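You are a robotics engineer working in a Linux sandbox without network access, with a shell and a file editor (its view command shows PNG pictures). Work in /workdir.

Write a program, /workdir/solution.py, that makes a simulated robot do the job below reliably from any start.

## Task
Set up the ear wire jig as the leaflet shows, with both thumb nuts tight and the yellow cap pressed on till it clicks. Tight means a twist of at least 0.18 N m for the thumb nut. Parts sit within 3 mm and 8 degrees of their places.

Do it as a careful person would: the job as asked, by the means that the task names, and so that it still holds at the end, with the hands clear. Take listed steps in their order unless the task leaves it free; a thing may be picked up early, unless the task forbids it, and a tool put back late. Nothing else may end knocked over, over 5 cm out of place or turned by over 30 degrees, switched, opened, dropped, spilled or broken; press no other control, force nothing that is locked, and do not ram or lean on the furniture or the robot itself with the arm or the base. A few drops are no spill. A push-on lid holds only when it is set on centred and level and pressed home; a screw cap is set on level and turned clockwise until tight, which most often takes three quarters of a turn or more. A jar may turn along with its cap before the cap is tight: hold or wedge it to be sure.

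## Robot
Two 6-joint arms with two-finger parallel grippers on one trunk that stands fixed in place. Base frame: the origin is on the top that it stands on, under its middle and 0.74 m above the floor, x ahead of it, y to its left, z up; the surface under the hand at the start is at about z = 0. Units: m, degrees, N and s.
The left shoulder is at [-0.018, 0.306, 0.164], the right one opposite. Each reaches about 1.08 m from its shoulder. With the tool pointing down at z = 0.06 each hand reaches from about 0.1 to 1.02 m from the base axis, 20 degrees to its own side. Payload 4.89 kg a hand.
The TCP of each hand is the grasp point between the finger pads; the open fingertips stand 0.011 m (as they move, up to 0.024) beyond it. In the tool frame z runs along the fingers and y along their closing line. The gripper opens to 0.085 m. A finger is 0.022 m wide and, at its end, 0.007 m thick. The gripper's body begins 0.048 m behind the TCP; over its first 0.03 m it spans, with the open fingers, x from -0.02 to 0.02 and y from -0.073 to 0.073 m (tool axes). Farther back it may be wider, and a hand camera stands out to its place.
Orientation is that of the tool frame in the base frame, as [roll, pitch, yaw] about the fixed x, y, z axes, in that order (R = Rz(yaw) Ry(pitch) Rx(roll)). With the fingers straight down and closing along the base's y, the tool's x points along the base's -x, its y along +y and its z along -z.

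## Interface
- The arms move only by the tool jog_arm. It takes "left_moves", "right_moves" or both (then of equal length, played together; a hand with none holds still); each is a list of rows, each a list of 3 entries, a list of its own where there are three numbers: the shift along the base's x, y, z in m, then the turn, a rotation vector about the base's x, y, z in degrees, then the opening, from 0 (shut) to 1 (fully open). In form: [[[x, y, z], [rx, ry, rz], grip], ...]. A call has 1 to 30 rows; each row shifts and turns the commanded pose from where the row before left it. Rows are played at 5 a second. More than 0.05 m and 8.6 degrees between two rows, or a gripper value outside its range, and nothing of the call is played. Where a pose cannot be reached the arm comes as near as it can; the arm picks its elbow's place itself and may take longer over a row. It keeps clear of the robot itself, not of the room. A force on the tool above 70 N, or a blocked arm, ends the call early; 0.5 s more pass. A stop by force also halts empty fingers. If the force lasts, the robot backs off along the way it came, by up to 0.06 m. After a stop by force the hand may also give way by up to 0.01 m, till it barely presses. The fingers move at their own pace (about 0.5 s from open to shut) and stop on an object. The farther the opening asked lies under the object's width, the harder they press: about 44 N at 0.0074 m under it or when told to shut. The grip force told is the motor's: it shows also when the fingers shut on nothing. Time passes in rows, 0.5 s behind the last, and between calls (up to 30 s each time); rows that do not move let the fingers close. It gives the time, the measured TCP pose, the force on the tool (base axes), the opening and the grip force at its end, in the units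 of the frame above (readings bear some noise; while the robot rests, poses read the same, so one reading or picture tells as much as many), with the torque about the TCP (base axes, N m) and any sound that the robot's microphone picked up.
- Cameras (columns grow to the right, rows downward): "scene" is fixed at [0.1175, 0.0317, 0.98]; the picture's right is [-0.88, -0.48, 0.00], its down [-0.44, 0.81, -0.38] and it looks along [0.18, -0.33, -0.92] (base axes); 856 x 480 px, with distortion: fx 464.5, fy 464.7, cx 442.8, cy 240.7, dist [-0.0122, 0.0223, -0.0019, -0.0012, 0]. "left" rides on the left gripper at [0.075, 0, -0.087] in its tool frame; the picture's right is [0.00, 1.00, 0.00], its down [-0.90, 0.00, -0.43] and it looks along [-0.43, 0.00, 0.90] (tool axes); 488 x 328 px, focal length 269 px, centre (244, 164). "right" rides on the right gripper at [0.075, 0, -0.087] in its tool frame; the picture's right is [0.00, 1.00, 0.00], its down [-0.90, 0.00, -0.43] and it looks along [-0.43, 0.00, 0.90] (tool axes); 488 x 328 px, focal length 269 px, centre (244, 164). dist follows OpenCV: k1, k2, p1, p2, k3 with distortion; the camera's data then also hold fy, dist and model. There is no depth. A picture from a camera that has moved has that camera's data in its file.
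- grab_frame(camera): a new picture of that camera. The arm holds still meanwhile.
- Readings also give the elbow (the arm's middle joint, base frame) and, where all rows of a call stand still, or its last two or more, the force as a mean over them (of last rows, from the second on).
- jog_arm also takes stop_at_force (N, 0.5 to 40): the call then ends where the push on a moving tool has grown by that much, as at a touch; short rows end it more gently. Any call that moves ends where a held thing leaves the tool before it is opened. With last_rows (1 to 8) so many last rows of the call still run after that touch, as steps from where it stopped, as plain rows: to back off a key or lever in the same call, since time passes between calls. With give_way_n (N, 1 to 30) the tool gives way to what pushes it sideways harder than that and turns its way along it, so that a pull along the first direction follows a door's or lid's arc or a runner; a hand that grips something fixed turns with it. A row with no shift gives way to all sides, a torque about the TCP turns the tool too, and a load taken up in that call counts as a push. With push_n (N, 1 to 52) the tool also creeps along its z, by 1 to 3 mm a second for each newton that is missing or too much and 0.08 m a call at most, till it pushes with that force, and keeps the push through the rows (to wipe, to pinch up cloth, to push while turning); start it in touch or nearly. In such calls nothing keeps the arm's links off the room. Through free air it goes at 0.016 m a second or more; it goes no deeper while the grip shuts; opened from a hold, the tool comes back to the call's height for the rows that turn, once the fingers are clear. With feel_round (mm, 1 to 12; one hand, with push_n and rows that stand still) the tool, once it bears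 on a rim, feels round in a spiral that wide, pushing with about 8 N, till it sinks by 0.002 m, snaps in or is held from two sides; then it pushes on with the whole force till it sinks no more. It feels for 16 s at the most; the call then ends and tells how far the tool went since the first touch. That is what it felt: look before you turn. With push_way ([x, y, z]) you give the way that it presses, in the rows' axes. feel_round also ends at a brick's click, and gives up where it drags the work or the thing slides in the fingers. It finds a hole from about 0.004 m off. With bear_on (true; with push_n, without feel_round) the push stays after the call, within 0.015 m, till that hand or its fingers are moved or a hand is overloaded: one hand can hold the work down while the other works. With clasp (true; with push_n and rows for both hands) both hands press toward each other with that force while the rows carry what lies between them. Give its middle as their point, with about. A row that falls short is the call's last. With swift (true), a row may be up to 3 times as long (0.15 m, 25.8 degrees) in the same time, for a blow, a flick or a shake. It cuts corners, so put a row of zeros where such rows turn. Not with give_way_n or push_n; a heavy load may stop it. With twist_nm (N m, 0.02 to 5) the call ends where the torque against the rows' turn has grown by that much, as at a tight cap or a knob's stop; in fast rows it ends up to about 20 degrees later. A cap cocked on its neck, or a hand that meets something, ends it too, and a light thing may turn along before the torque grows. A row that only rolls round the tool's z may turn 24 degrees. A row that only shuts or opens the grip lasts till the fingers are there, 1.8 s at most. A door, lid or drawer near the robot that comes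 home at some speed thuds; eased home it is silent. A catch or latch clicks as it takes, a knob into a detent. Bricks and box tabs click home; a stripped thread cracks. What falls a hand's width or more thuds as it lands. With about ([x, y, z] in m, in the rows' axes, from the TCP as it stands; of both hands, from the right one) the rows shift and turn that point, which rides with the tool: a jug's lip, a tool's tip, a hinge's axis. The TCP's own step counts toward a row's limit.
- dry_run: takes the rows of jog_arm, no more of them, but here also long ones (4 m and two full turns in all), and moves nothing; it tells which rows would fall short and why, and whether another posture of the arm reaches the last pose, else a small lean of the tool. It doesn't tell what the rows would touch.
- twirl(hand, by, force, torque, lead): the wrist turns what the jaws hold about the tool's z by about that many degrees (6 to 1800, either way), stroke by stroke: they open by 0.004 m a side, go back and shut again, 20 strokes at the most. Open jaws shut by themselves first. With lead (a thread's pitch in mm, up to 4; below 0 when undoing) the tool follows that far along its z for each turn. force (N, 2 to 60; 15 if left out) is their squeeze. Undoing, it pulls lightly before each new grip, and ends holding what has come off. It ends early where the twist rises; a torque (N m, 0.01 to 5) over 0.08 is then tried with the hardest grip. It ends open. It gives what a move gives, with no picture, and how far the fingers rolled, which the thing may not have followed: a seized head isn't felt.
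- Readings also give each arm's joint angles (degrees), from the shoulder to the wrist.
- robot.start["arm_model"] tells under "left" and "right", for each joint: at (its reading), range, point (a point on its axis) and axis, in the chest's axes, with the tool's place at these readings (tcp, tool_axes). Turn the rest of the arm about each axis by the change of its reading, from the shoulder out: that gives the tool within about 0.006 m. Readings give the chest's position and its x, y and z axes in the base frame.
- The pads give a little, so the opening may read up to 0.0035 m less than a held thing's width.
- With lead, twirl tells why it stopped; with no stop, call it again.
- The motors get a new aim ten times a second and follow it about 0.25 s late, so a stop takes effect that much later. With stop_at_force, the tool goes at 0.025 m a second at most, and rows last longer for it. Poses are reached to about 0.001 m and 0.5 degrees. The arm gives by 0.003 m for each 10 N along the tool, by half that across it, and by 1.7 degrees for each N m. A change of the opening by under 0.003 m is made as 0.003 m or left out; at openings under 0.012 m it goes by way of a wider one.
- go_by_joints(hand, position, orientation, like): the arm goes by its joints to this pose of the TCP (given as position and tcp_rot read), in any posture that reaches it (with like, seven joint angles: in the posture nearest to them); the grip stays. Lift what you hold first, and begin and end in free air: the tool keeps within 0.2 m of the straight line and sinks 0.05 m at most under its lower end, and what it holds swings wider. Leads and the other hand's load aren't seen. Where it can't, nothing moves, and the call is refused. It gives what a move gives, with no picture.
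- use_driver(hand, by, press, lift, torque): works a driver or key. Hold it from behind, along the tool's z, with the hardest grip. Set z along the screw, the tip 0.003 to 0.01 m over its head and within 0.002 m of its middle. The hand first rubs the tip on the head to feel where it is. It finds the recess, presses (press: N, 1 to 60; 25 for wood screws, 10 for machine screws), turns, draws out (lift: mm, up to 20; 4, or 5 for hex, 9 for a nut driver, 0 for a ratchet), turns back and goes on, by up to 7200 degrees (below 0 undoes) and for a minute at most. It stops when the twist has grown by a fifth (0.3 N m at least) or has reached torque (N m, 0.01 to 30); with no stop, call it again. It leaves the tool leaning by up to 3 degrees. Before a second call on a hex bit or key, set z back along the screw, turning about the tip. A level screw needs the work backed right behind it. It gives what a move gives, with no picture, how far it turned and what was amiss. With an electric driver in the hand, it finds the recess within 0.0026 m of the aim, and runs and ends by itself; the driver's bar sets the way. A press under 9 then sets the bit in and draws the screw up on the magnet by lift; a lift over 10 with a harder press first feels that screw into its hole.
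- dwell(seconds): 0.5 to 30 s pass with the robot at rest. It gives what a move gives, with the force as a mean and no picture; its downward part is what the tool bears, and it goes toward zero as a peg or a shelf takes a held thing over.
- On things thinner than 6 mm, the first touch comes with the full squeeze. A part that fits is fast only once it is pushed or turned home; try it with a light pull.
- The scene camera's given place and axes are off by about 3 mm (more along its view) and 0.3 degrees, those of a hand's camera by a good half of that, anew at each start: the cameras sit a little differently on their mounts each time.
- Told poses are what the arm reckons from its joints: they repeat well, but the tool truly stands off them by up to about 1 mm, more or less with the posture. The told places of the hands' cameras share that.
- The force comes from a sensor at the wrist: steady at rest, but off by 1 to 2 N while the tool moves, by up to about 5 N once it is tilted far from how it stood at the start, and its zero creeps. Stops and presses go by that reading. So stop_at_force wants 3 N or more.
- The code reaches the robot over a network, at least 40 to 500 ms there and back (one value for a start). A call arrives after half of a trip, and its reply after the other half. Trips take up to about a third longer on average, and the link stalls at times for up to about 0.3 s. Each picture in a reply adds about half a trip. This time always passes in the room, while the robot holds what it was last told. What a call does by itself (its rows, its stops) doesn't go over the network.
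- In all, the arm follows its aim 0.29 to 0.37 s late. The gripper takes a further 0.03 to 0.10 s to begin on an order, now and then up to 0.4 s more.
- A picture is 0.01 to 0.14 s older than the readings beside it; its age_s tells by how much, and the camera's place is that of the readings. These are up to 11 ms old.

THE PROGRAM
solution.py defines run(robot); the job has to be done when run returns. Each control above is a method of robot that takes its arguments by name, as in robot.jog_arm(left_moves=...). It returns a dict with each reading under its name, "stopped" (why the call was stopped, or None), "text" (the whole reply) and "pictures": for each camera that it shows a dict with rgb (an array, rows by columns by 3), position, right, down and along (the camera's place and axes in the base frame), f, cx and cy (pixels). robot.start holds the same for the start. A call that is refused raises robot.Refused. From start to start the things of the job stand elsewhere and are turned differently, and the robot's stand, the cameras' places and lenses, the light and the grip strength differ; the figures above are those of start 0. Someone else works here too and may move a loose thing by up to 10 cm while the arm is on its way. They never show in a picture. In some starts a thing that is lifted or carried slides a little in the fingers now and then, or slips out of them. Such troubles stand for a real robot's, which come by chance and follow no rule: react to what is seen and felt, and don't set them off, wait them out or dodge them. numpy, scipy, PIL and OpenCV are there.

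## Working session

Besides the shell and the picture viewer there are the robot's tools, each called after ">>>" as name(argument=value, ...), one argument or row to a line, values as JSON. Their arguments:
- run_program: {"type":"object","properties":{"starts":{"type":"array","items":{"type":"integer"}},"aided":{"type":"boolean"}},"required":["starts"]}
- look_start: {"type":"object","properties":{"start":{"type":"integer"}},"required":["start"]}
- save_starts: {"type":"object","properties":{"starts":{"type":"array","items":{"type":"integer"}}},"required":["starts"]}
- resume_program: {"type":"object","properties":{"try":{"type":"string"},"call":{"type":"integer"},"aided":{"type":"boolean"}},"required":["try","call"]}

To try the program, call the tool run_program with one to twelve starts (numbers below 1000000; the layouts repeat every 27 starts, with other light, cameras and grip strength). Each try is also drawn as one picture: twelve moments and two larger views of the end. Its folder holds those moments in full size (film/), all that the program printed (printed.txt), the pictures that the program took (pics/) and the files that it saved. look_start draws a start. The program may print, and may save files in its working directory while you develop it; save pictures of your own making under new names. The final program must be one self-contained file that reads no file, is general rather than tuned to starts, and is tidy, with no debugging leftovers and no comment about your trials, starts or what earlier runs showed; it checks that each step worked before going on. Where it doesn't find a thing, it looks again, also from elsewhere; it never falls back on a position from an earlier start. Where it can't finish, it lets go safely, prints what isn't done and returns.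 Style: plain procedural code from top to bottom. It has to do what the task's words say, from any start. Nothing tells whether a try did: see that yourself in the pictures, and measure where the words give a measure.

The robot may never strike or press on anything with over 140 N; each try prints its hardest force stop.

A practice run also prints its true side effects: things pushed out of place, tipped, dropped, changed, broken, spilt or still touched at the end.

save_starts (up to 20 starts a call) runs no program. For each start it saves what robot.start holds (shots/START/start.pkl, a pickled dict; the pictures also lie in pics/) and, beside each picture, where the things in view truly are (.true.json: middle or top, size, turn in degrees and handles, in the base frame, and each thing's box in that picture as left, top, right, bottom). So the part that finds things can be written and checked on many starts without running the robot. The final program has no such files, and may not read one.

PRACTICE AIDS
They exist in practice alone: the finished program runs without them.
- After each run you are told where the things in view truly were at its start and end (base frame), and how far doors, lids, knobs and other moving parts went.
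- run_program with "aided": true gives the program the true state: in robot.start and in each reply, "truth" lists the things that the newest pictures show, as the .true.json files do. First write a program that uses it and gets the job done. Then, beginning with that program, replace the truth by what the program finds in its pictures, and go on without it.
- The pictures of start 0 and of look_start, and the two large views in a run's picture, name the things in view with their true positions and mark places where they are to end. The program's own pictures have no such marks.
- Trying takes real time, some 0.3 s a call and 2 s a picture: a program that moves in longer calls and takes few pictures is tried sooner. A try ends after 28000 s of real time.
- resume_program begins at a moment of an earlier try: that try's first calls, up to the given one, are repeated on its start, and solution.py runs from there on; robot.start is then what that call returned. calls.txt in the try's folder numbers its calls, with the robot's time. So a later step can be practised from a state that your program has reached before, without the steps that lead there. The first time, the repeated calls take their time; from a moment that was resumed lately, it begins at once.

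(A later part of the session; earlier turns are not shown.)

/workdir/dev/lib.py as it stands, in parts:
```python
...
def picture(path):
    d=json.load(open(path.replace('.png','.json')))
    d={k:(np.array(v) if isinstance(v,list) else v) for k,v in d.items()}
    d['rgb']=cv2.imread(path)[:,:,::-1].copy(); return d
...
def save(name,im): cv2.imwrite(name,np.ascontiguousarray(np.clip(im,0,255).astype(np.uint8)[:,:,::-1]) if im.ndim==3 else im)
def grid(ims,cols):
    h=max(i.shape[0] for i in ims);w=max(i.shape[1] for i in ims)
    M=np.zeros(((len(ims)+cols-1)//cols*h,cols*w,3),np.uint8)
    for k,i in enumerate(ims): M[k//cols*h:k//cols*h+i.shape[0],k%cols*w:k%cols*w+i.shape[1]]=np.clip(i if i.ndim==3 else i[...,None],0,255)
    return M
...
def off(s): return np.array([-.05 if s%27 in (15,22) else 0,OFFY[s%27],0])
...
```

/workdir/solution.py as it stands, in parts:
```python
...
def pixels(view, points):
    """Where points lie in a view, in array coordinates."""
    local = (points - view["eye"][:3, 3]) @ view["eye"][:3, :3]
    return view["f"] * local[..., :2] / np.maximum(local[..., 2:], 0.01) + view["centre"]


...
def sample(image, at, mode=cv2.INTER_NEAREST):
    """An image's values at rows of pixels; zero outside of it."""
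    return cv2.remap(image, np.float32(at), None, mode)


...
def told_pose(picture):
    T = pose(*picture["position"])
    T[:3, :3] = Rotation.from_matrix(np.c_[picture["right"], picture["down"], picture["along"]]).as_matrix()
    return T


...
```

>>> run_program(
  starts=[258,259,260,261,262,263,264,265,266,267,268,269],
)

```text
start 258: the program ran to its end; ended at 1566 s after 642 calls; force stops 0; side effects: none; picture: runs/055_start258/film.png
truly, at the start (base frame, m): large former middle [0.365, -0.693, 0.017], turned 91.0 degrees; small former middle [0.173, -0.502, 0.017], turned -23.0 degrees; stop peg middle [0.436, -0.563, 0.017], turned 52.0 degrees; stop peg middle [0.36, -0.577, 0.006], turned 86.0 degrees; wire guide middle [0.235, -0.183, 0.006], turned -13.0 degrees; bending lever middle [0.391, -0.379, 0.013], turned -93.0 degrees; nylon roller middle [0.38, -0.174, 0.007], turned -129.0 degrees; thumb nut middle [0.318, -0.207, 0.008], turned 48.0 degrees; thumb nut middle [0.428, -0.191, 0.008], turned -161.0 degrees; pivot cap middle [0.131, -0.262, 0.008], turned -55.0 degrees; ladybird eye middle [0.441, 0.006, 0.007], turned 90.0 degrees; leaflet middle [0.567, -0.307, 0.133], turned -88.0 degrees; ladybird eye middle [0.441, 0.056, 0.007], turned 90.0 degrees; ladybird head middle [0.377, 0.025, 0.006], turned -90.0 degrees; ladybird spot middle [0.441, 0.108, 0.007], turned 90.0 degrees; ladybird spot middle [0.441, 0.16, 0.007], turned 90.0 degrees
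truly, at the end (base frame, m): large former middle [0.254, -0.414, 0.023], turned -109.0 degrees; small former middle [0.288, -0.38, 0.023], turned -83.0 degrees; stop peg middle [0.254, -0.346, 0.023], turned 39.0 degrees; stop peg middle [0.288, -0.448, 0.023], turned 37.0 degrees; stop peg middle [0.254, -0.448, 0.023], turned 116.0 degrees; wire guide middle [0.267, -0.298, 0.026], turned -90.0 degrees; bending lever middle [0.327, -0.422, 0.033], turned -90.0 degrees; nylon roller middle [0.328, -0.391, 0.039], turned -174.0 degrees; thumb nut middle [0.233, -0.298, 0.039], turned 8.0 degrees; thumb nut middle [0.301, -0.298, 0.039], turned -175.0 degrees; pivot cap middle [0.327, -0.346, 0.04], turned -28.0 degrees; leaflet middle [0.58, 0.33, 0.133], turned -90.0 degrees; ladybird feeler middle [0.406, 0.502, 0.005], turned 0.0 degrees; leaflet middle [0.567, -0.307, 0.133], turned -88.0 degrees; ladybird leg middle [0.394, 0.561, 0.005], turned 0.0 degrees; ladybird feeler middle [0.316, 0.502, 0.005], turned 0.0 degrees
A thumb nut is tightened to 0.40 N m.
A thumb nut is tightened to 0.40 N m.
Trying the pivot cap again: the fingers did not close on the pivot cap.
The jig is set up.

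start 259: the program ran to its end; ended at 1160 s after 547 calls; force stops 0; side effects: none; picture: runs/055_start259/film.png
truly, at the start (base frame, m): large former middle [0.43, -0.339, 0.017], turned -92.0 degrees; small former middle [0.382, -0.427, 0.017], turned -177.0 degrees; stop peg middle [0.414, -0.605, 0.017], turned 102.0 degrees; stop peg middle [0.138, -0.288, 0.017], turned -61.0 degrees; stop peg middle [0.224, -0.412, 0.017], turned 79.0 degrees; wire guide middle [0.391, 0.031, 0.006], turned 175.0 degrees; bending lever middle [0.461, -0.289, 0.013], turned -90.0 degrees; nylon roller middle [0.294, -0.091, 0.007], turned -137.0 degrees; thumb nut middle [0.435, -0.109, 0.008], turned -134.0 degrees; thumb nut middle [0.214, -0.335, 0.008], turned -164.0 degrees; pivot cap middle [0.349, -0.086, 0.008], turned -134.0 degrees; ladybird eye middle [0.491, 0.106, 0.007], turned 90.0 degrees; ladybird head middle [0.427, 0.125, 0.006], turned -90.0 degrees; ladybird eye middle [0.491, 0.156, 0.007], turned 90.0 degrees; right wing case middle [0.312, 0.137, 0.006], turned -90.0 degrees; ladybird spot middle [0.491, 0.208, 0.007], turned 90.0 degrees
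truly, at the end (base frame, m): large former middle [0.305, -0.314, 0.023], turned 115.0 degrees; small former middle [0.338, -0.28, 0.023], turned -147.0 degrees; stop peg middle [0.304, -0.348, 0.023], turned 102.0 degrees; stop peg middle [0.304, -0.245, 0.023], turned -46.0 degrees; stop peg middle [0.338, -0.348, 0.023], turned 34.0 degrees; wire guide middle [0.317, -0.198, 0.026], turned 90.0 degrees; bending lever middle [0.377, -0.323, 0.033], turned -90.0 degrees; nylon roller middle [0.377, -0.291, 0.039], turned -167.0 degrees; thumb nut middle [0.283, -0.198, 0.039], turned -156.0 degrees; thumb nut middle [0.351, -0.198, 0.039], turned 166.0 degrees; pivot cap middle [0.377, -0.246, 0.04], turned 180.0 degrees; leaflet middle [0.63, 0.43, 0.133], turned -90.0 degrees; leaflet middle [0.595, -0.34, 0.133], turned -93.0 degrees
A thumb nut is tightened to 0.40 N m.
A thumb nut is tightened to 0.40 N m.
The jig is set up.

start 260: the program ran to its end; ended at 1308 s after 528 calls; force stops 0; side effects: none; picture: runs/055_start260/film.png
truly, at the start (base frame, m): large former middle [0.455, -0.83, 0.017], turned -3.0 degrees; small former middle [0.493, -0.597, 0.017], turned -105.0 degrees; stop peg middle [0.482, -0.516, 0.017], turned -85.0 degrees; stop peg middle [0.218, -0.595, 0.017], turned 24.0 degrees; wire guide middle [0.433, -0.203, 0.006], turned 156.0 degrees; bending lever middle [0.443, -0.482, 0.013], turned -92.0 degrees; nylon roller middle [0.458, -0.318, 0.007], turned 112.0 degrees; thumb nut middle [0.396, -0.305, 0.008], turned -46.0 degrees; thumb nut middle [0.194, -0.53, 0.008], turned 152.0 degrees; pivot cap middle [0.135, -0.304, 0.008], turned -6.0 degrees; ladybird eye middle [0.491, -0.044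, 0.007], turned 90.0 degrees; ladybird spot middle [0.491, 0.008, 0.007], turned 90.0 degrees; ladybird eye middle [0.491, -0.094, 0.007], turned 90.0 degrees; ladybird spot middle [0.491, 0.06, 0.007], turned 90.0 degrees; ladybird head middle [0.427, -0.075, 0.006], turned -90.0 degrees; leaflet middle [0.63, 0.23, 0.133], turned -90.0 degrees
truly, at the end (base frame, m): large former middle [0.304, -0.514, 0.023], turned -3.0 degrees; small former middle [0.338, -0.48, 0.023], turned -105.0 degrees; stop peg middle [0.304, -0.548, 0.023], turned -115.0 degrees; stop peg middle [0.338, -0.548, 0.023], turned -127.0 degrees; stop peg middle [0.304, -0.446, 0.023], turned 54.0 degrees; wire guide middle [0.317, -0.398, 0.026], turned 90.0 degrees; bending lever middle [0.377, -0.522, 0.033], turned -90.0 degrees; nylon roller middle [0.377, -0.49, 0.039], turned 81.0 degrees; thumb nut middle [0.351, -0.398, 0.039], turned -68.0 degrees; thumb nut middle [0.283, -0.398, 0.039], turned 147.0 degrees; pivot cap middle [0.377, -0.446, 0.04], turned 8.0 degrees; ladybird leg middle [0.444, 0.461, 0.005], turned 0.0 degrees; ladybird feeler middle [0.456, 0.402, 0.005], turned 0.0 degrees; ladybird feeler middle [0.366, 0.402, 0.005], turned 0.0 degrees; right wing case middle [0.312, -0.063, 0.006], turned -90.0 degrees; ladybird head middle [0.427, -0.075, 0.006], turned -90.0 degrees
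A thumb nut is tightened to 0.40 N m.
A thumb nut is tightened to 0.40 N m.
The jig is set up.

start 261: the program ran to its end; ended at 1273 s after 578 calls; force stops 0; side effects: none; picture: runs/055_start261/film.png
truly, at the start (base frame, m): large former middle [0.452, -0.859, 0.017], turned -5.0 degrees; small former middle [0.121, -0.788, 0.017], turned 147.0 degrees; stop peg middle [0.347, -0.945, 0.017], turned -132.0 degrees; stop peg middle [0.206, -0.652, 0.017], turned -28.0 degrees; stop peg middle [0.217, -0.686, 0.017], turned 167.0 degrees; wire guide middle [0.227, -0.392, 0.006], turned 84.0 degrees; bending lever middle [0.427, -0.64, 0.013], turned -96.0 degrees; nylon roller middle [0.439, -0.508, 0.007], turned 30.0 degrees; thumb nut middle [0.191, -0.162, 0.008], turned 31.0 degrees; thumb nut middle [0.368, -0.391, 0.008], turned -66.0 degrees; pivot cap middle [0.247, -0.344, 0.008], turned -62.0 degrees; ladybird spot middle [0.491, -0.04, 0.007], turned 90.0 degrees; leaflet middle [0.63, 0.13, 0.133], turned -90.0 degrees; ladybird collar middle [0.427, -0.07, 0.006], turned -90.0 degrees; ladybird spot middle [0.491, -0.092, 0.007], turned 90.0 degrees; ladybird eye middle [0.491, -0.144, 0.007], turned 90.0 degrees
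truly, at the end (base frame, m): large former middle [0.304, -0.614, 0.023], turned -5.0 degrees; small former middle [0.338, -0.579, 0.023], turned 87.0 degrees; stop peg middle [0.304, -0.648, 0.023], turned -132.0 degrees; stop peg middle [0.304, -0.545, 0.023], turned 2.0 degrees; stop peg middle [0.338, -0.648, 0.023], turned -162.0 degrees; wire guide middle [0.317, -0.498, 0.026], turned 91.0 degrees; bending lever middle [0.377, -0.622, 0.033], turned -90.0 degrees; nylon roller middle [0.377, -0.59, 0.039], turned 16.0 degrees; thumb nut middle [0.283, -0.498, 0.039], turned -71.0 degrees; thumb nut middle [0.351, -0.498, 0.039], turned -63.0 degrees; pivot cap middle [0.377, -0.546, 0.04], turned -32.0 degrees; right wing case middle [0.312, -0.163, 0.006], turned -90.0 degrees; ladybird head middle [0.427, -0.175, 0.006], turned -90.0 degrees; ladybird leg middle [0.444, 0.408, 0.005], turned 0.0 degrees; ladybird leg middle [0.334, 0.408, 0.005], turned 0.0 degrees; left wing case middle [0.312, -0.067, 0.006], turned -90.0 degrees
Trying the thumb nut again: the fingers did not close on the thumb nut.
A thumb nut is tightened to 0.36 N m.
A thumb nut is tightened to 0.36 N m.
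The jig is set up.

start 262: the program ran to its end; ended at 1291 s after 587 calls; force stops 0; side effects: none; picture: runs/055_start262/film.png
truly, at the start (base frame, m): large former middle [0.32, -0.69, 0.017], turned 116.0 degrees; small former middle [0.235, -0.651, 0.011], turned 106.0 degrees; stop peg middle [0.368, -0.651, 0.017], turned -32.0 degrees; stop peg middle [0.23, -0.267, 0.006], turned 91.0 degrees; wire guide middle [0.182, -0.081, 0.006], turned -161.0 degrees; bending lever middle [0.462, -0.275, 0.013], turned -86.0 degrees; nylon roller middle [0.451, -0.022, 0.007], turned 160.0 degrees; thumb nut middle [0.391, -0.18, 0.008], turned 161.0 degrees; thumb nut middle [0.422, -0.112, 0.008], turned -34.0 degrees; pivot cap middle [0.175, -0.178, 0.008], turned 11.0 degrees; ladybird head middle [0.427, 0.075, 0.006], turned -90.0 degrees; ladybird eye middle [0.491, 0.056, 0.007], turned 90.0 degrees; right wing case middle [0.312, 0.087, 0.006], turned -90.0 degrees; ladybird eye middle [0.491, 0.106, 0.007], turned 90.0 degrees; ladybird spot middle [0.491, 0.158, 0.007], turned 90.0 degrees; ladybird collar middle [0.426, 0.18, 0.006], turned -90.0 degrees
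truly, at the end (base frame, m): large former middle [0.304, -0.364, 0.023], turned 70.0 degrees; small former middle [0.338, -0.33, 0.023], turned -116.0 degrees; stop peg middle [0.338, -0.398, 0.023], turned -55.0 degrees; stop peg middle [0.304, -0.398, 0.023], turned 176.0 degrees; stop peg middle [0.304, -0.296, 0.023], turned -96.0 degrees; wire guide middle [0.317, -0.248, 0.026], turned 90.0 degrees; bending lever middle [0.377, -0.372, 0.033], turned -90.0 degrees; nylon roller middle [0.378, -0.341, 0.039], turned 115.0 degrees; thumb nut middle [0.283, -0.248, 0.039], turned 138.0 degrees; thumb nut middle [0.351, -0.248, 0.039], turned -45.0 degrees; pivot cap middle [0.377, -0.296, 0.04], turned -18.0 degrees; leaflet middle [0.63, 0.38, 0.133], turned -90.0 degrees; leaf plaque middle [0.373, 0.38, 0.018], turned -90.0 degrees; leaflet middle [0.613, -0.288, 0.133], turned -93.0 degrees
A thumb nut is tightened to 0.33 N m.
A thumb nut is tightened to 0.33 N m.
The jig is set up.

start 263: the program ran to its end; ended at 1499 s after 583 calls; force stops 0; side effects: none; picture: runs/055_start263/film.png
truly, at the start (base frame, m): small former middle [0.416, -0.561, 0.011], turned -90.0 degrees; stop peg middle [0.448, -0.344, 0.017], turned -130.0 degrees; stop peg middle [0.344, -0.634, 0.017], turned 31.0 degrees; stop peg middle [0.438, -0.453, 0.017], turned -7.0 degrees; wire guide middle [0.352, -0.109, 0.006], turned -1.0 degrees; bending lever middle [0.416, 0.031, 0.013], turned 176.0 degrees; nylon roller middle [0.168, -0.258, 0.007], turned 144.0 degrees; thumb nut middle [0.244, -0.014, 0.008], turned -64.0 degrees; thumb nut middle [0.408, -0.067, 0.008], turned -36.0 degrees; pivot cap middle [0.08, 0.003, 0.008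], turned 93.0 degrees; ladybird eye middle [0.491, 0.106, 0.007], turned 90.0 degrees; leaflet middle [0.592, -0.303, 0.133], turned -91.0 degrees; ladybird eye middle [0.491, 0.156, 0.007], turned 90.0 degrees; ladybird head middle [0.427, 0.125, 0.006], turned -90.0 degrees; ladybird spot middle [0.491, 0.208, 0.007], turned 90.0 degrees; ladybird collar middle [0.426, 0.23, 0.006], turned -90.0 degrees
truly, at the end (base frame, m): large former middle [0.304, -0.314, 0.023], turned 99.0 degrees; small former middle [0.338, -0.28, 0.023], turned 148.0 degrees; stop peg middle [0.338, -0.348, 0.023], turned -160.0 degrees; stop peg middle [0.304, -0.246, 0.023], turned -59.0 degrees; stop peg middle [0.305, -0.348, 0.023], turned -22.0 degrees; wire guide middle [0.317, -0.197, 0.026], turned -90.0 degrees; bending lever middle [0.377, -0.323, 0.033], turned -90.0 degrees; nylon roller middle [0.378, -0.291, 0.039], turned 174.0 degrees; thumb nut middle [0.351, -0.198, 0.039], turned -93.0 degrees; thumb nut middle [0.283, -0.198, 0.039], turned -64.0 degrees; pivot cap middle [0.377, -0.246, 0.04], turned -134.0 degrees; leaflet middle [0.63, 0.43, 0.133], turned -90.0 degrees; leaf plaque middle [0.373, 0.43, 0.018], turned -90.0 degrees; ladybird feeler middle [0.456, 0.602, 0.005], turned 0.0 degrees; leaflet middle [0.592, -0.303, 0.133], turned -91.0 degrees; ladybird feeler middle [0.366, 0.602, 0.005], turned 0.0 degrees
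A thumb nut is tightened to 0.40 N m.
A thumb nut is tightened to 0.40 N m.
The jig is set up.

start 264: the program ran to its end; ended at 1786 s after 748 calls; force stops 0; side effects: none; picture: runs/055_start264/film.png
truly, at the start (base frame, m): large former middle [0.406, -0.776, 0.017], turned -40.0 degrees; small former middle [0.18, -0.808, 0.017], turned -111.0 degrees; stop peg middle [0.319, -0.629, 0.007], turned -40.0 degrees; stop peg middle [0.456, -0.598, 0.017], turned 16.0 degrees; wire guide middle [0.375, -0.167, 0.006], turned -176.0 degrees; bending lever middle [0.415, -0.641, 0.014], turned -93.0 degrees; nylon roller middle [0.495, -0.295, 0.007], turned -98.0 degrees; thumb nut middle [0.057, -0.167, 0.008], turned 41.0 degrees; pivot cap middle [0.279, -0.154, 0.008], turned 130.0 degrees; ladybird head middle [0.427, -0.075, 0.006], turned -90.0 degrees; right wing case middle [0.312, -0.063, 0.006], turned -90.0 degrees; ladybird collar middle [0.426, 0.03, 0.006], turned -90.0 degrees; ladybird eye middle [0.491, -0.044, 0.007], turned 90.0 degrees; left wing case middle [0.312, 0.033, 0.006], turned -90.0 degrees; ladybird eye middle [0.491, -0.094, 0.007], turned 90.0 degrees; ladybird spot middle [0.491, 0.008, 0.007], turned 90.0 degrees
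truly, at the end (base frame, m): large former middle [0.305, -0.514, 0.023], turned -25.0 degrees; small former middle [0.338, -0.48, 0.023], turned 129.0 degrees; stop peg middle [0.304, -0.548, 0.023], turned -139.0 degrees; stop peg middle [0.338, -0.548, 0.023], turned -9.0 degrees; stop peg middle [0.304, -0.446, 0.023], turned 16.0 degrees; wire guide middle [0.317, -0.398, 0.026], turned 89.0 degrees; bending lever middle [0.378, -0.522, 0.033], turned -90.0 degrees; nylon roller middle [0.378, -0.491, 0.039], turned -128.0 degrees; thumb nut middle [0.283, -0.398, 0.039], turned -57.0 degrees; thumb nut middle [0.351, -0.398, 0.039], turned 65.0 degrees; pivot cap middle [0.377, -0.446, 0.04], turned 70.0 degrees; ladybird leg middle [0.444, 0.508, 0.005], turned 0.0 degrees; ladybird leg middle [0.444, 0.461, 0.005], turned 0.0 degrees; ladybird leg middle [0.334, 0.508, 0.005], turned 0.0 degrees; ladybird leg middle [0.334, 0.461, 0.005], turned 0.0 degrees; ladybird feeler middle [0.456, 0.402, 0.005], turned 0.0 degrees
A thumb nut is tightened to 0.40 N m.
A thumb nut is tightened to 0.40 N m.
The jig is set up.

start 265: the program ran to its end; ended at 1480 s after 574 calls; force stops 0; side effects: none; picture: runs/055_start265/film.png
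truly, at the start (base frame, m): large former middle [0.39, -0.826, 0.017], turned -153.0 degrees; small former middle [0.151, -0.734, 0.017], turned 132.0 degrees; stop peg middle [0.354, -0.78, 0.017], turned 84.0 degrees; stop peg middle [0.322, -0.97, 0.017], turned 169.0 degrees; stop peg middle [0.193, -0.759, 0.017], turned 19.0 degrees; wire guide middle [0.398, -0.479, 0.006], turned 11.0 degrees; bending lever middle [0.414, -0.674, 0.013], turned -101.0 degrees; thumb nut middle [0.103, -0.716, 0.008], turned 1.0 degrees; thumb nut middle [0.237, -0.287, 0.008], turned 130.0 degrees; pivot cap middle [0.297, -0.339, 0.008], turned 13.0 degrees; leaflet middle [0.58, 0.08, 0.133], turned -90.0 degrees; ladybird spot middle [0.441, -0.09, 0.007], turned 90.0 degrees; ladybird spot middle [0.441, -0.142, 0.007], turned 90.0 degrees; ladybird collar middle [0.377, -0.12, 0.006], turned -90.0 degrees; ladybird eye middle [0.441, -0.194, 0.007], turned 90.0 degrees; ladybird eye middle [0.441, -0.244, 0.007], turned 90.0 degrees
truly, at the end (base frame, m): large former middle [0.254, -0.664, 0.023], turned -168.0 degrees; small former middle [0.288, -0.63, 0.023], turned 162.0 degrees; stop peg middle [0.255, -0.596, 0.023], turned 84.0 degrees; stop peg middle [0.288, -0.698, 0.023], turned 169.0 degrees; stop peg middle [0.255, -0.698, 0.023], turned 34.0 degrees; wire guide middle [0.267, -0.548, 0.026], turned 90.0 degrees; bending lever middle [0.328, -0.673, 0.033], turned -90.0 degrees; nylon roller middle [0.328, -0.641, 0.039], turned 161.0 degrees; thumb nut middle [0.301, -0.548, 0.039], turned 47.0 degrees; thumb nut middle [0.233, -0.548, 0.039], turned 114.0 degrees; pivot cap middle [0.327, -0.596, 0.04], turned 59.0 degrees; right wing case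 middle [0.262, -0.213, 0.006], turned -90.0 degrees; ladybird head middle [0.377, -0.225, 0.006], turned -90.0 degrees; left wing case middle [0.262, -0.117, 0.006], turned -90.0 degrees; ladybird eye middle [0.441, -0.244, 0.007], turned 90.0 degrees; ladybird eye middle [0.441, -0.194, 0.007], turned 90.0 degrees
A thumb nut is tightened to 0.40 N m.
A thumb nut is tightened to 0.40 N m.
Trying the nylon roller again: the fingers did not close on the nylon roller.
The jig is set up.

start 266: the program ran to its end; ended at 1763 s after 756 calls; force stops 0; side effects: none; picture: runs/055_start266/film.png
truly, at the start (base frame, m): large former middle [0.385, -0.483, 0.017], turned -153.0 degrees; small former middle [0.467, -0.433, 0.017], turned -104.0 degrees; stop peg middle [0.201, -0.438, 0.017], turned -75.0 degrees; stop peg middle [0.467, -0.504, 0.017], turned 46.0 degrees; stop peg middle [0.26, -0.452, 0.017], turned 94.0 degrees; wire guide middle [0.432, -0.181, 0.006], turned -106.0 degrees; bending lever middle [0.417, -0.332, 0.013], turned -92.0 degrees; nylon roller middle [0.199, 0.063, 0.007], turned -122.0 degrees; thumb nut middle [0.16, -0.272, 0.008], turned 128.0 degrees; thumb nut middle [0.213, -0.353, 0.008], turned 41.0 degrees; pivot cap middle [0.285, -0.1, 0.008], turned -41.0 degrees; ladybird eye middle [0.491, 0.056, 0.007], turned 90.0 degrees; ladybird head middle [0.427, 0.075, 0.006], turned -90.0 degrees; ladybird eye middle [0.491, 0.106, 0.007], turned 90.0 degrees; ladybird spot middle [0.491, 0.158, 0.007], turned 90.0 degrees; right wing case middle [0.312, 0.087, 0.006], turned -90.0 degrees
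truly, at the end (base frame, m): large former middle [0.304, -0.364, 0.023], turned -138.0 degrees; small former middle [0.338, -0.33, 0.023], turned 108.0 degrees; stop peg middle [0.304, -0.397, 0.023], turned -23.0 degrees; stop peg middle [0.305, -0.296, 0.023], turned 76.0 degrees; stop peg middle [0.339, -0.398, 0.023], turned 79.0 degrees; wire guide middle [0.317, -0.248, 0.026], turned -90.0 degrees; bending lever middle [0.378, -0.372, 0.033], turned -90.0 degrees; nylon roller middle [0.378, -0.34, 0.039], turned 161.0 degrees; thumb nut middle [0.351, -0.248, 0.039], turned 68.0 degrees; thumb nut middle [0.283, -0.248, 0.039], turned -17.0 degrees; pivot cap middle [0.377, -0.296, 0.04], turned -85.0 degrees; leaflet middle [0.63, 0.38, 0.133], turned -90.0 degrees
A thumb nut is tightened to 0.40 N m.
A thumb nut is tightened to 0.40 N m.
Trying the small former again: the small former is no longer where it was.
The jig is set up.

start 267: the program ran to its end; ended at 1268 s after 568 calls; force stops 0; side effects: none; picture: runs/055_start267/film.png
truly, at the start (base frame, m): large former middle [0.477, -0.417, 0.017], turned -162.0 degrees; small former middle [0.506, -0.646, 0.017], turned -152.0 degrees; stop peg middle [0.489, -0.275, 0.017], turned -109.0 degrees; wire guide middle [0.524, -0.03, 0.006], turned -152.0 degrees; bending lever middle [0.335, -0.141, 0.013], turned 180.0 degrees; nylon roller middle [0.222, -0.015, 0.007], turned 161.0 degrees; thumb nut middle [0.426, -0.35, 0.008], turned -178.0 degrees; thumb nut middle [0.177, -0.276, 0.008], turned -12.0 degrees; pivot cap middle [0.198, -0.124, 0.008], turned 61.0 degrees; leaflet middle [0.624, -0.315, 0.133], turned -92.0 degrees; ladybird eye middle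 [0.491, 0.106, 0.007], turned 90.0 degrees; ladybird head middle [0.427, 0.125, 0.006], turned -90.0 degrees; ladybird eye middle [0.491, 0.156, 0.007], turned 90.0 degrees; right wing case middle [0.312, 0.137, 0.006], turned -90.0 degrees; ladybird spot middle [0.491, 0.208, 0.007], turned 90.0 degrees; ladybird collar middle [0.426, 0.23, 0.006], turned -90.0 degrees
truly, at the end (base frame, m): large former middle [0.305, -0.314, 0.023], turned 168.0 degrees; small former middle [0.339, -0.28, 0.023], turned 163.0 degrees; stop peg middle [0.338, -0.348, 0.023], turned 27.0 degrees; stop peg middle [0.304, -0.348, 0.023], turned -94.0 degrees; stop peg middle [0.304, -0.246, 0.023], turned -173.0 degrees; wire guide middle [0.317, -0.198, 0.026], turned -90.0 degrees; bending lever middle [0.377, -0.322, 0.033], turned -90.0 degrees; nylon roller middle [0.377, -0.29, 0.039], turned 112.0 degrees; thumb nut middle [0.351, -0.198, 0.039], turned -155.0 degrees; thumb nut middle [0.283, -0.198, 0.039], turned -55.0 degrees; pivot cap middle [0.377, -0.246, 0.04], turned 30.0 degrees; leaflet middle [0.63, 0.43, 0.133], turned -90.0 degrees
A thumb nut is tightened to 0.40 N m.
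Trying the thumb nut again: the fingers did not close on the thumb nut.
A thumb nut is tightened to 0.40 N m.
The jig is set up.

start 268: the program ran to its end; ended at 1410 s after 648 calls; force stops 0; side effects: none; picture: runs/055_start268/film.png
truly, at the start (base frame, m): large former middle [0.238, -0.707, 0.017], turned -90.0 degrees; small former middle [0.24, -0.563, 0.017], turned 108.0 degrees; stop peg middle [0.473, -0.743, 0.017], turned 12.0 degrees; stop peg middle [0.243, -0.632, 0.017], turned -33.0 degrees; stop peg middle [0.474, -0.798, 0.017], turned 111.0 degrees; wire guide middle [0.147, -0.125, 0.006], turned 18.0 degrees; bending lever middle [0.435, -0.419, 0.013], turned 85.0 degrees; nylon roller middle [0.241, -0.353, 0.007], turned 124.0 degrees; thumb nut middle [0.267, -0.249, 0.008], turned 139.0 degrees; thumb nut middle [0.191, -0.505, 0.008], turned 124.0 degrees; pivot cap middle [0.188, -0.389, 0.008], turned 87.0 degrees; ladybird eye middle [0.491, -0.044, 0.007], turned 90.0 degrees; ladybird spot middle [0.491, 0.008, 0.007], turned 90.0 degrees; ladybird eye middle [0.491, -0.094, 0.007], turned 90.0 degrees; ladybird head middle [0.427, -0.075, 0.006], turned -90.0 degrees; ladybird collar middle [0.426, 0.03, 0.006], turned -90.0 degrees
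truly, at the end (base frame, m): large former middle [0.304, -0.514, 0.023], turned -115.0 degrees; small former middle [0.339, -0.48, 0.023], turned 63.0 degrees; stop peg middle [0.304, -0.446, 0.023], turned 26.0 degrees; stop peg middle [0.338, -0.548, 0.023], turned -1.0 degrees; stop peg middle [0.304, -0.548, 0.023], turned 104.0 degrees; wire guide middle [0.317, -0.398, 0.026], turned -90.0 degrees; bending lever middle [0.377, -0.523, 0.033], turned -90.0 degrees; nylon roller middle [0.377, -0.491, 0.039], turned -170.0 degrees; thumb nut middle [0.283, -0.398, 0.039], turned 144.0 degrees; thumb nut middle [0.351, -0.398, 0.039], turned 156.0 degrees; pivot cap middle [0.377, -0.446, 0.04], turned 117.0 degrees; ladybird leg middle [0.444, 0.508, 0.005], turned 0.0 degrees; ladybird leg middle [0.444, 0.461, 0.005], turned 0.0 degrees; ladybird leg middle [0.334, 0.508, 0.005], turned 0.0 degrees; ladybird leg middle [0.334, 0.461, 0.005], turned 0.0 degrees; ladybird feeler middle [0.456, 0.402, 0.005], turned 0.0 degrees
A thumb nut is tightened to 0.40 N m.
Trying the thumb nut again: stopped in row 8 (right hand): the held thing left the tool; the commanded pose is now the measured one.
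A thumb nut is tightened to 0.40 N m.
The jig is set up.

start 269: the program ran to its end; ended at 1464 s after 657 calls; force stops 0; side effects: none; picture: runs/055_start269/film.png
truly, at the start (base frame, m): large former middle [0.339, -0.348, 0.023], turned 122.0 degrees; stop peg middle [0.396, -0.49, 0.006], turned -1.0 degrees; stop peg middle [0.302, -0.63, 0.017], turned -96.0 degrees; stop peg middle [0.431, -0.399, 0.017], turned -100.0 degrees; wire guide middle [0.35, -0.061, 0.006], turned 136.0 degrees; bending lever middle [0.454, -0.214, 0.013], turned 100.0 degrees; nylon roller middle [0.171, -0.031, 0.007], turned 120.0 degrees; thumb nut middle [0.198, -0.193, 0.008], turned 44.0 degrees; thumb nut middle [0.468, -0.006, 0.008], turned -69.0 degrees; pivot cap middle [0.112, -0.055, 0.008], turned -28.0 degrees; ladybird head middle [0.427, 0.125, 0.006], turned -90.0 degrees; leaflet middle [0.599, -0.378, 0.133], turned -90.0 degrees; ladybird eye middle [0.491, 0.106, 0.007], turned 90.0 degrees; right wing case middle [0.312, 0.137, 0.006], turned -90.0 degrees; ladybird eye middle [0.491, 0.156, 0.007], turned 90.0 degrees
truly, at the end (base frame, m): large former middle [0.304, -0.314, 0.023], turned 107.0 degrees; small former middle [0.338, -0.28, 0.023], turned -157.0 degrees; stop peg middle [0.304, -0.348, 0.023], turned 139.0 degrees; stop peg middle [0.304, -0.245, 0.023], turned -170.0 degrees; stop peg middle [0.338, -0.348, 0.023], turned -130.0 degrees; wire guide middle [0.317, -0.198, 0.026], turned 90.0 degrees; bending lever middle [0.378, -0.323, 0.033], turned -90.0 degrees; nylon roller middle [0.377, -0.291, 0.039], turned 61.0 degrees; thumb nut middle [0.283, -0.198, 0.039], turned -20.0 degrees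; thumb nut middle [0.351, -0.198, 0.039], turned -78.0 degrees; pivot cap middle [0.377, -0.246, 0.04], turned -103.0 degrees; leaflet middle [0.63, 0.43, 0.133], turned -90.0 degrees; leaf plaque middle [0.373, 0.43, 0.018], turned -90.0 degrees; leaflet middle [0.599, -0.378, 0.133], turned -90.0 degrees
A thumb nut is tightened to 0.40 N m.
Trying the thumb nut again: stopped in row 1 (right hand): the held thing left the tool; the commanded pose is now the measured one.
A thumb nut is tightened to 0.40 N m.
The jig is set up.
```

```bash
cd /workdir && cat dev/final_views.py && python dev/final_views.py 055
```

```text
# final_views.py RUN : the plate seen from above at the end of each try, from the check_all views
exec(open('dev/lib.py').read())
ims=[]
for d in sorted(glob.glob(f'runs/{sys.argv[1]}_*')):
    k=int(d.split('start')[1]); c=np.array([.33,-.28,.032])+off(k)
    P=sorted(glob.glob(d+'/pics/*_right.png'),key=lambda p:int(os.path.basename(p).split('_')[0]))[-8:]
    best=None
    for p in P[::-1]:
        q=picture(p); v=dict(eye=told_pose(q),f=q['f'],centre=np.array([q['cx'],q['cy']])-.5,image=np.float32(q['rgb']))
        if length(v['eye'][:3,3]-c)>0.24: best=v; break
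    x,y=np.mgrid[.085:-.085:230j,.12:-.145:350j]
    im=sample(best['image'],pixels(best,c+np.dstack([x,y,0*x])),cv2.INTER_CUBIC)
    im=np.ascontiguousarray(np.clip(im,0,255).astype(np.uint8)); cv2.putText(im,str(k),(4,18),0,.6,(0,255,255),2); ims.append(im)
save('/tmp/a.png',grid(ims,4))
run 021 (aided 103,110,111,149,151,152,153,156,159,160): 10/10 seated with the askew/clear_away code
calibration fit had local minima when the mount is far off (021/152) -> best_mount multi-start. dev/cal_check.py lists jig errors per run
added shove/ways_to_shove, handiness, s[tried]; dev/stress.py = full job with injected drops (build.py dev/stress.py)
run 023 (stress, aided 162,164,170,172,175,177,181,184): 6/8; 177 and 181 failed at dropped large former
far wall is at jig x=415 (fixed); relocate(); shove at two heights. Next: stress batch 024, then tidy + final unaided
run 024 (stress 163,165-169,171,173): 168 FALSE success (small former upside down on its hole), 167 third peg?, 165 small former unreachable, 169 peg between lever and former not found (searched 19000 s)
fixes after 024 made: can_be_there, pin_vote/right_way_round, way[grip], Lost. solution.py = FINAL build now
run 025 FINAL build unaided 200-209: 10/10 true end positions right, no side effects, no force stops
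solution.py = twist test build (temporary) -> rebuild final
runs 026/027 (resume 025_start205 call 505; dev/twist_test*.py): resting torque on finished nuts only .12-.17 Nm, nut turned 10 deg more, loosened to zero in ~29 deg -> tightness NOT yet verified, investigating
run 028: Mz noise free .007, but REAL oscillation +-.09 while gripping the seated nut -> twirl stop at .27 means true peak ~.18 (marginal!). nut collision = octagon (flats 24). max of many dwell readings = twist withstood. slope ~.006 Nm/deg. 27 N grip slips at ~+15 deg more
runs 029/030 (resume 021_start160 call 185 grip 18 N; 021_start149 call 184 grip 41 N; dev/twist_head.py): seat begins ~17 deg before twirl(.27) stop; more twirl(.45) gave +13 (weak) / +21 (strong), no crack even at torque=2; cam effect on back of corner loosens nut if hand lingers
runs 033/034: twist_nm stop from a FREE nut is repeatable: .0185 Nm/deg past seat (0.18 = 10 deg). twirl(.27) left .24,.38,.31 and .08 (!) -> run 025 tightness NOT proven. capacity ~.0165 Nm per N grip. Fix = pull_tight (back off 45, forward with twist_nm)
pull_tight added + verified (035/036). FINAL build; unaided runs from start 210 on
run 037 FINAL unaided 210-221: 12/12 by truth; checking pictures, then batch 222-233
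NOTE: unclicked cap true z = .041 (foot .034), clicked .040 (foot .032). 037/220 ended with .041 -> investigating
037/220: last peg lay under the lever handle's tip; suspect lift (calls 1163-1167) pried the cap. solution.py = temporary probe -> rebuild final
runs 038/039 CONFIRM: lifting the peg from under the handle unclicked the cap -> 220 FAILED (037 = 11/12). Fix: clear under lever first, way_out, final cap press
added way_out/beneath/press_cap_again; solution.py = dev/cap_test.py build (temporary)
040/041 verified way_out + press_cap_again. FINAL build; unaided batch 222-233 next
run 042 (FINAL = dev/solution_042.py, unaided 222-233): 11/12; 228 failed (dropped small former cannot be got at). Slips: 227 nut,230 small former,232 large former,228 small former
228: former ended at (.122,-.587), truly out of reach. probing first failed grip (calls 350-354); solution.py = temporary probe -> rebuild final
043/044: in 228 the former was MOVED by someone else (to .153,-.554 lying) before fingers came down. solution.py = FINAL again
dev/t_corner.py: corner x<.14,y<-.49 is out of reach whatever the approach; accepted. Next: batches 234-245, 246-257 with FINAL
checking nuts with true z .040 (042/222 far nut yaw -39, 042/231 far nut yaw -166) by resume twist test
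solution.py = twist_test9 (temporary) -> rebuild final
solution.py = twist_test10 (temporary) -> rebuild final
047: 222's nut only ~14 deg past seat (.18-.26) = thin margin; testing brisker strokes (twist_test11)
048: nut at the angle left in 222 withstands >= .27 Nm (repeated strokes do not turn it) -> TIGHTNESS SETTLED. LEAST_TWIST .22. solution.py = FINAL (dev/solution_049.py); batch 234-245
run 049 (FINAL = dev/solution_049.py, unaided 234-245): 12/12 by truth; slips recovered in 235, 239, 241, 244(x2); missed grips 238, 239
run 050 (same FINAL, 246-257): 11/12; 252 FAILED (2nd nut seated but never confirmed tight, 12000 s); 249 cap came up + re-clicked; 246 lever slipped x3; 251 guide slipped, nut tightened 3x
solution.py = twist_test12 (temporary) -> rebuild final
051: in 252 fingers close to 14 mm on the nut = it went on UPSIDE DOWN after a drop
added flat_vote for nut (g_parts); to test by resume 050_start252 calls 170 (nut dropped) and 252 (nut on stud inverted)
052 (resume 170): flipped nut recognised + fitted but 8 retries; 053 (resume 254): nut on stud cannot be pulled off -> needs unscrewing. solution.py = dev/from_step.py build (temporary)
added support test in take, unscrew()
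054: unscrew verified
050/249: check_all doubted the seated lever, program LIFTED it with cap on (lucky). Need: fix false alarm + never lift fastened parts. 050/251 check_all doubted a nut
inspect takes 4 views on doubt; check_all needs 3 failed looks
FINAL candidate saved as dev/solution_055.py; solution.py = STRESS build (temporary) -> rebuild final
```

View /tmp/a.png

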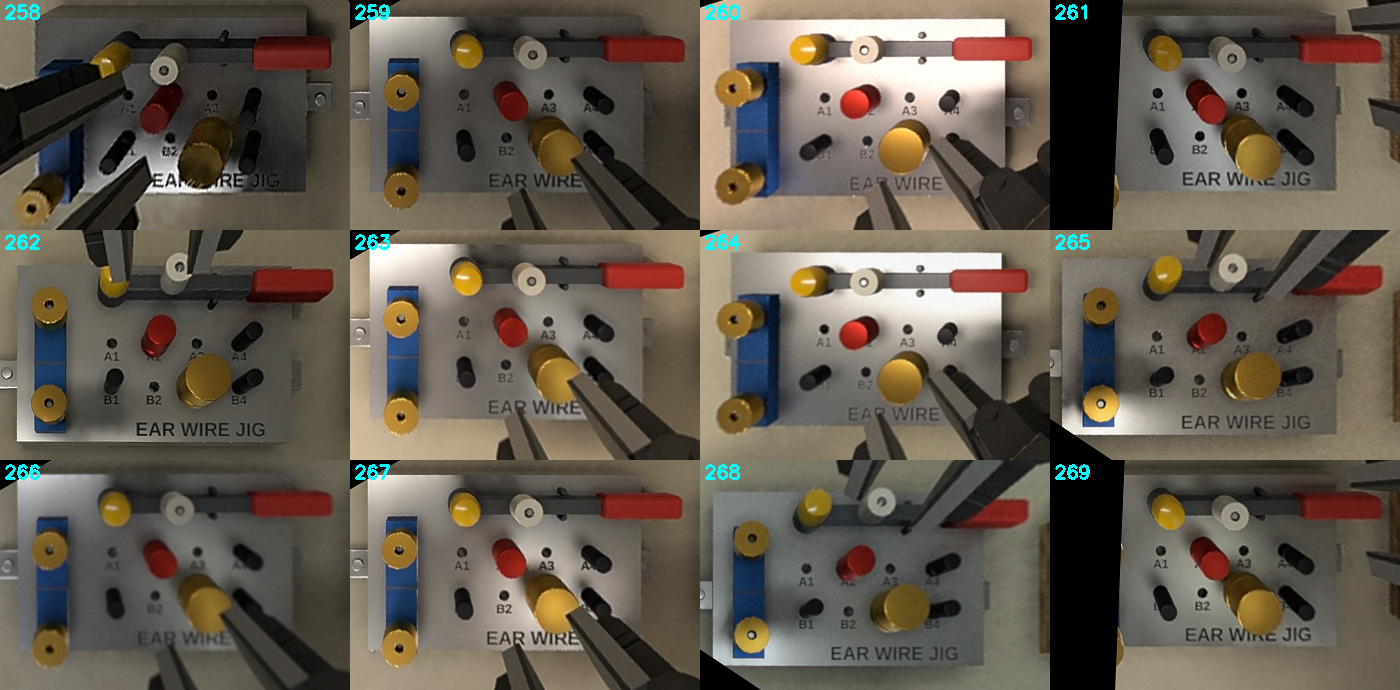

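```bash
cd /workdir; ls runs/055_start269/ runs/055_start269/film; python - <<'E'
exec(open('dev/lib.py').read())
ims=[]
for k in (258,261,269):
    d=f'runs/055_start{k}'
    c=np.array([.317,-.198,.04])+off(k)
    P=sorted(glob.glob(d+'/pics/*_right.png'),key=lambda p:int(os.path.basename(p).split('_')[0]))[::-1]
    n=0
    for p in P[:40]:
        q=picture(p); v=dict(eye=told_pose(q),f=q['f'],centre=np.array([q['cx'],q['cy']])-.5,image=np.float32(q['rgb']))
        px=pixels(v,c+np.array([[.04,0,0],[-.04,0,0]]))
        if (px>20).all() and (px[:,0]<468).all() and (px[:,1]<230).all():
            x,y=np.mgrid[.06:-.06:330j,.06:-.06:330j]
            im=sample(v['image'],pixels(v,c+np.dstack([x,y,0*x])),cv2.INTER_CUBIC)
            im=np.ascontiguousarray(np.clip(im,0,255).astype(np.uint8)); cv2.putText(im,f'{k} {os.path.basename(p)[:4]}',(4,18),0,.6,(0,255,255),2); ims.append(im); n+=1
            if n==3: break
save('/tmp/a.png',grid(ims,3))
E
```

```text
runs/055_start269/:
calls.txt
film
film.png
pics
printed.txt
solution.py

runs/055_start269/film:
00_0s.png
01_29s.png
02_82s.png
03_108s.png
04_153s.png
05_192s.png
06_449s.png
07_558s.png
08_852s.png
09_1051s.png
10_1370s.png
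11_1464s.png
```

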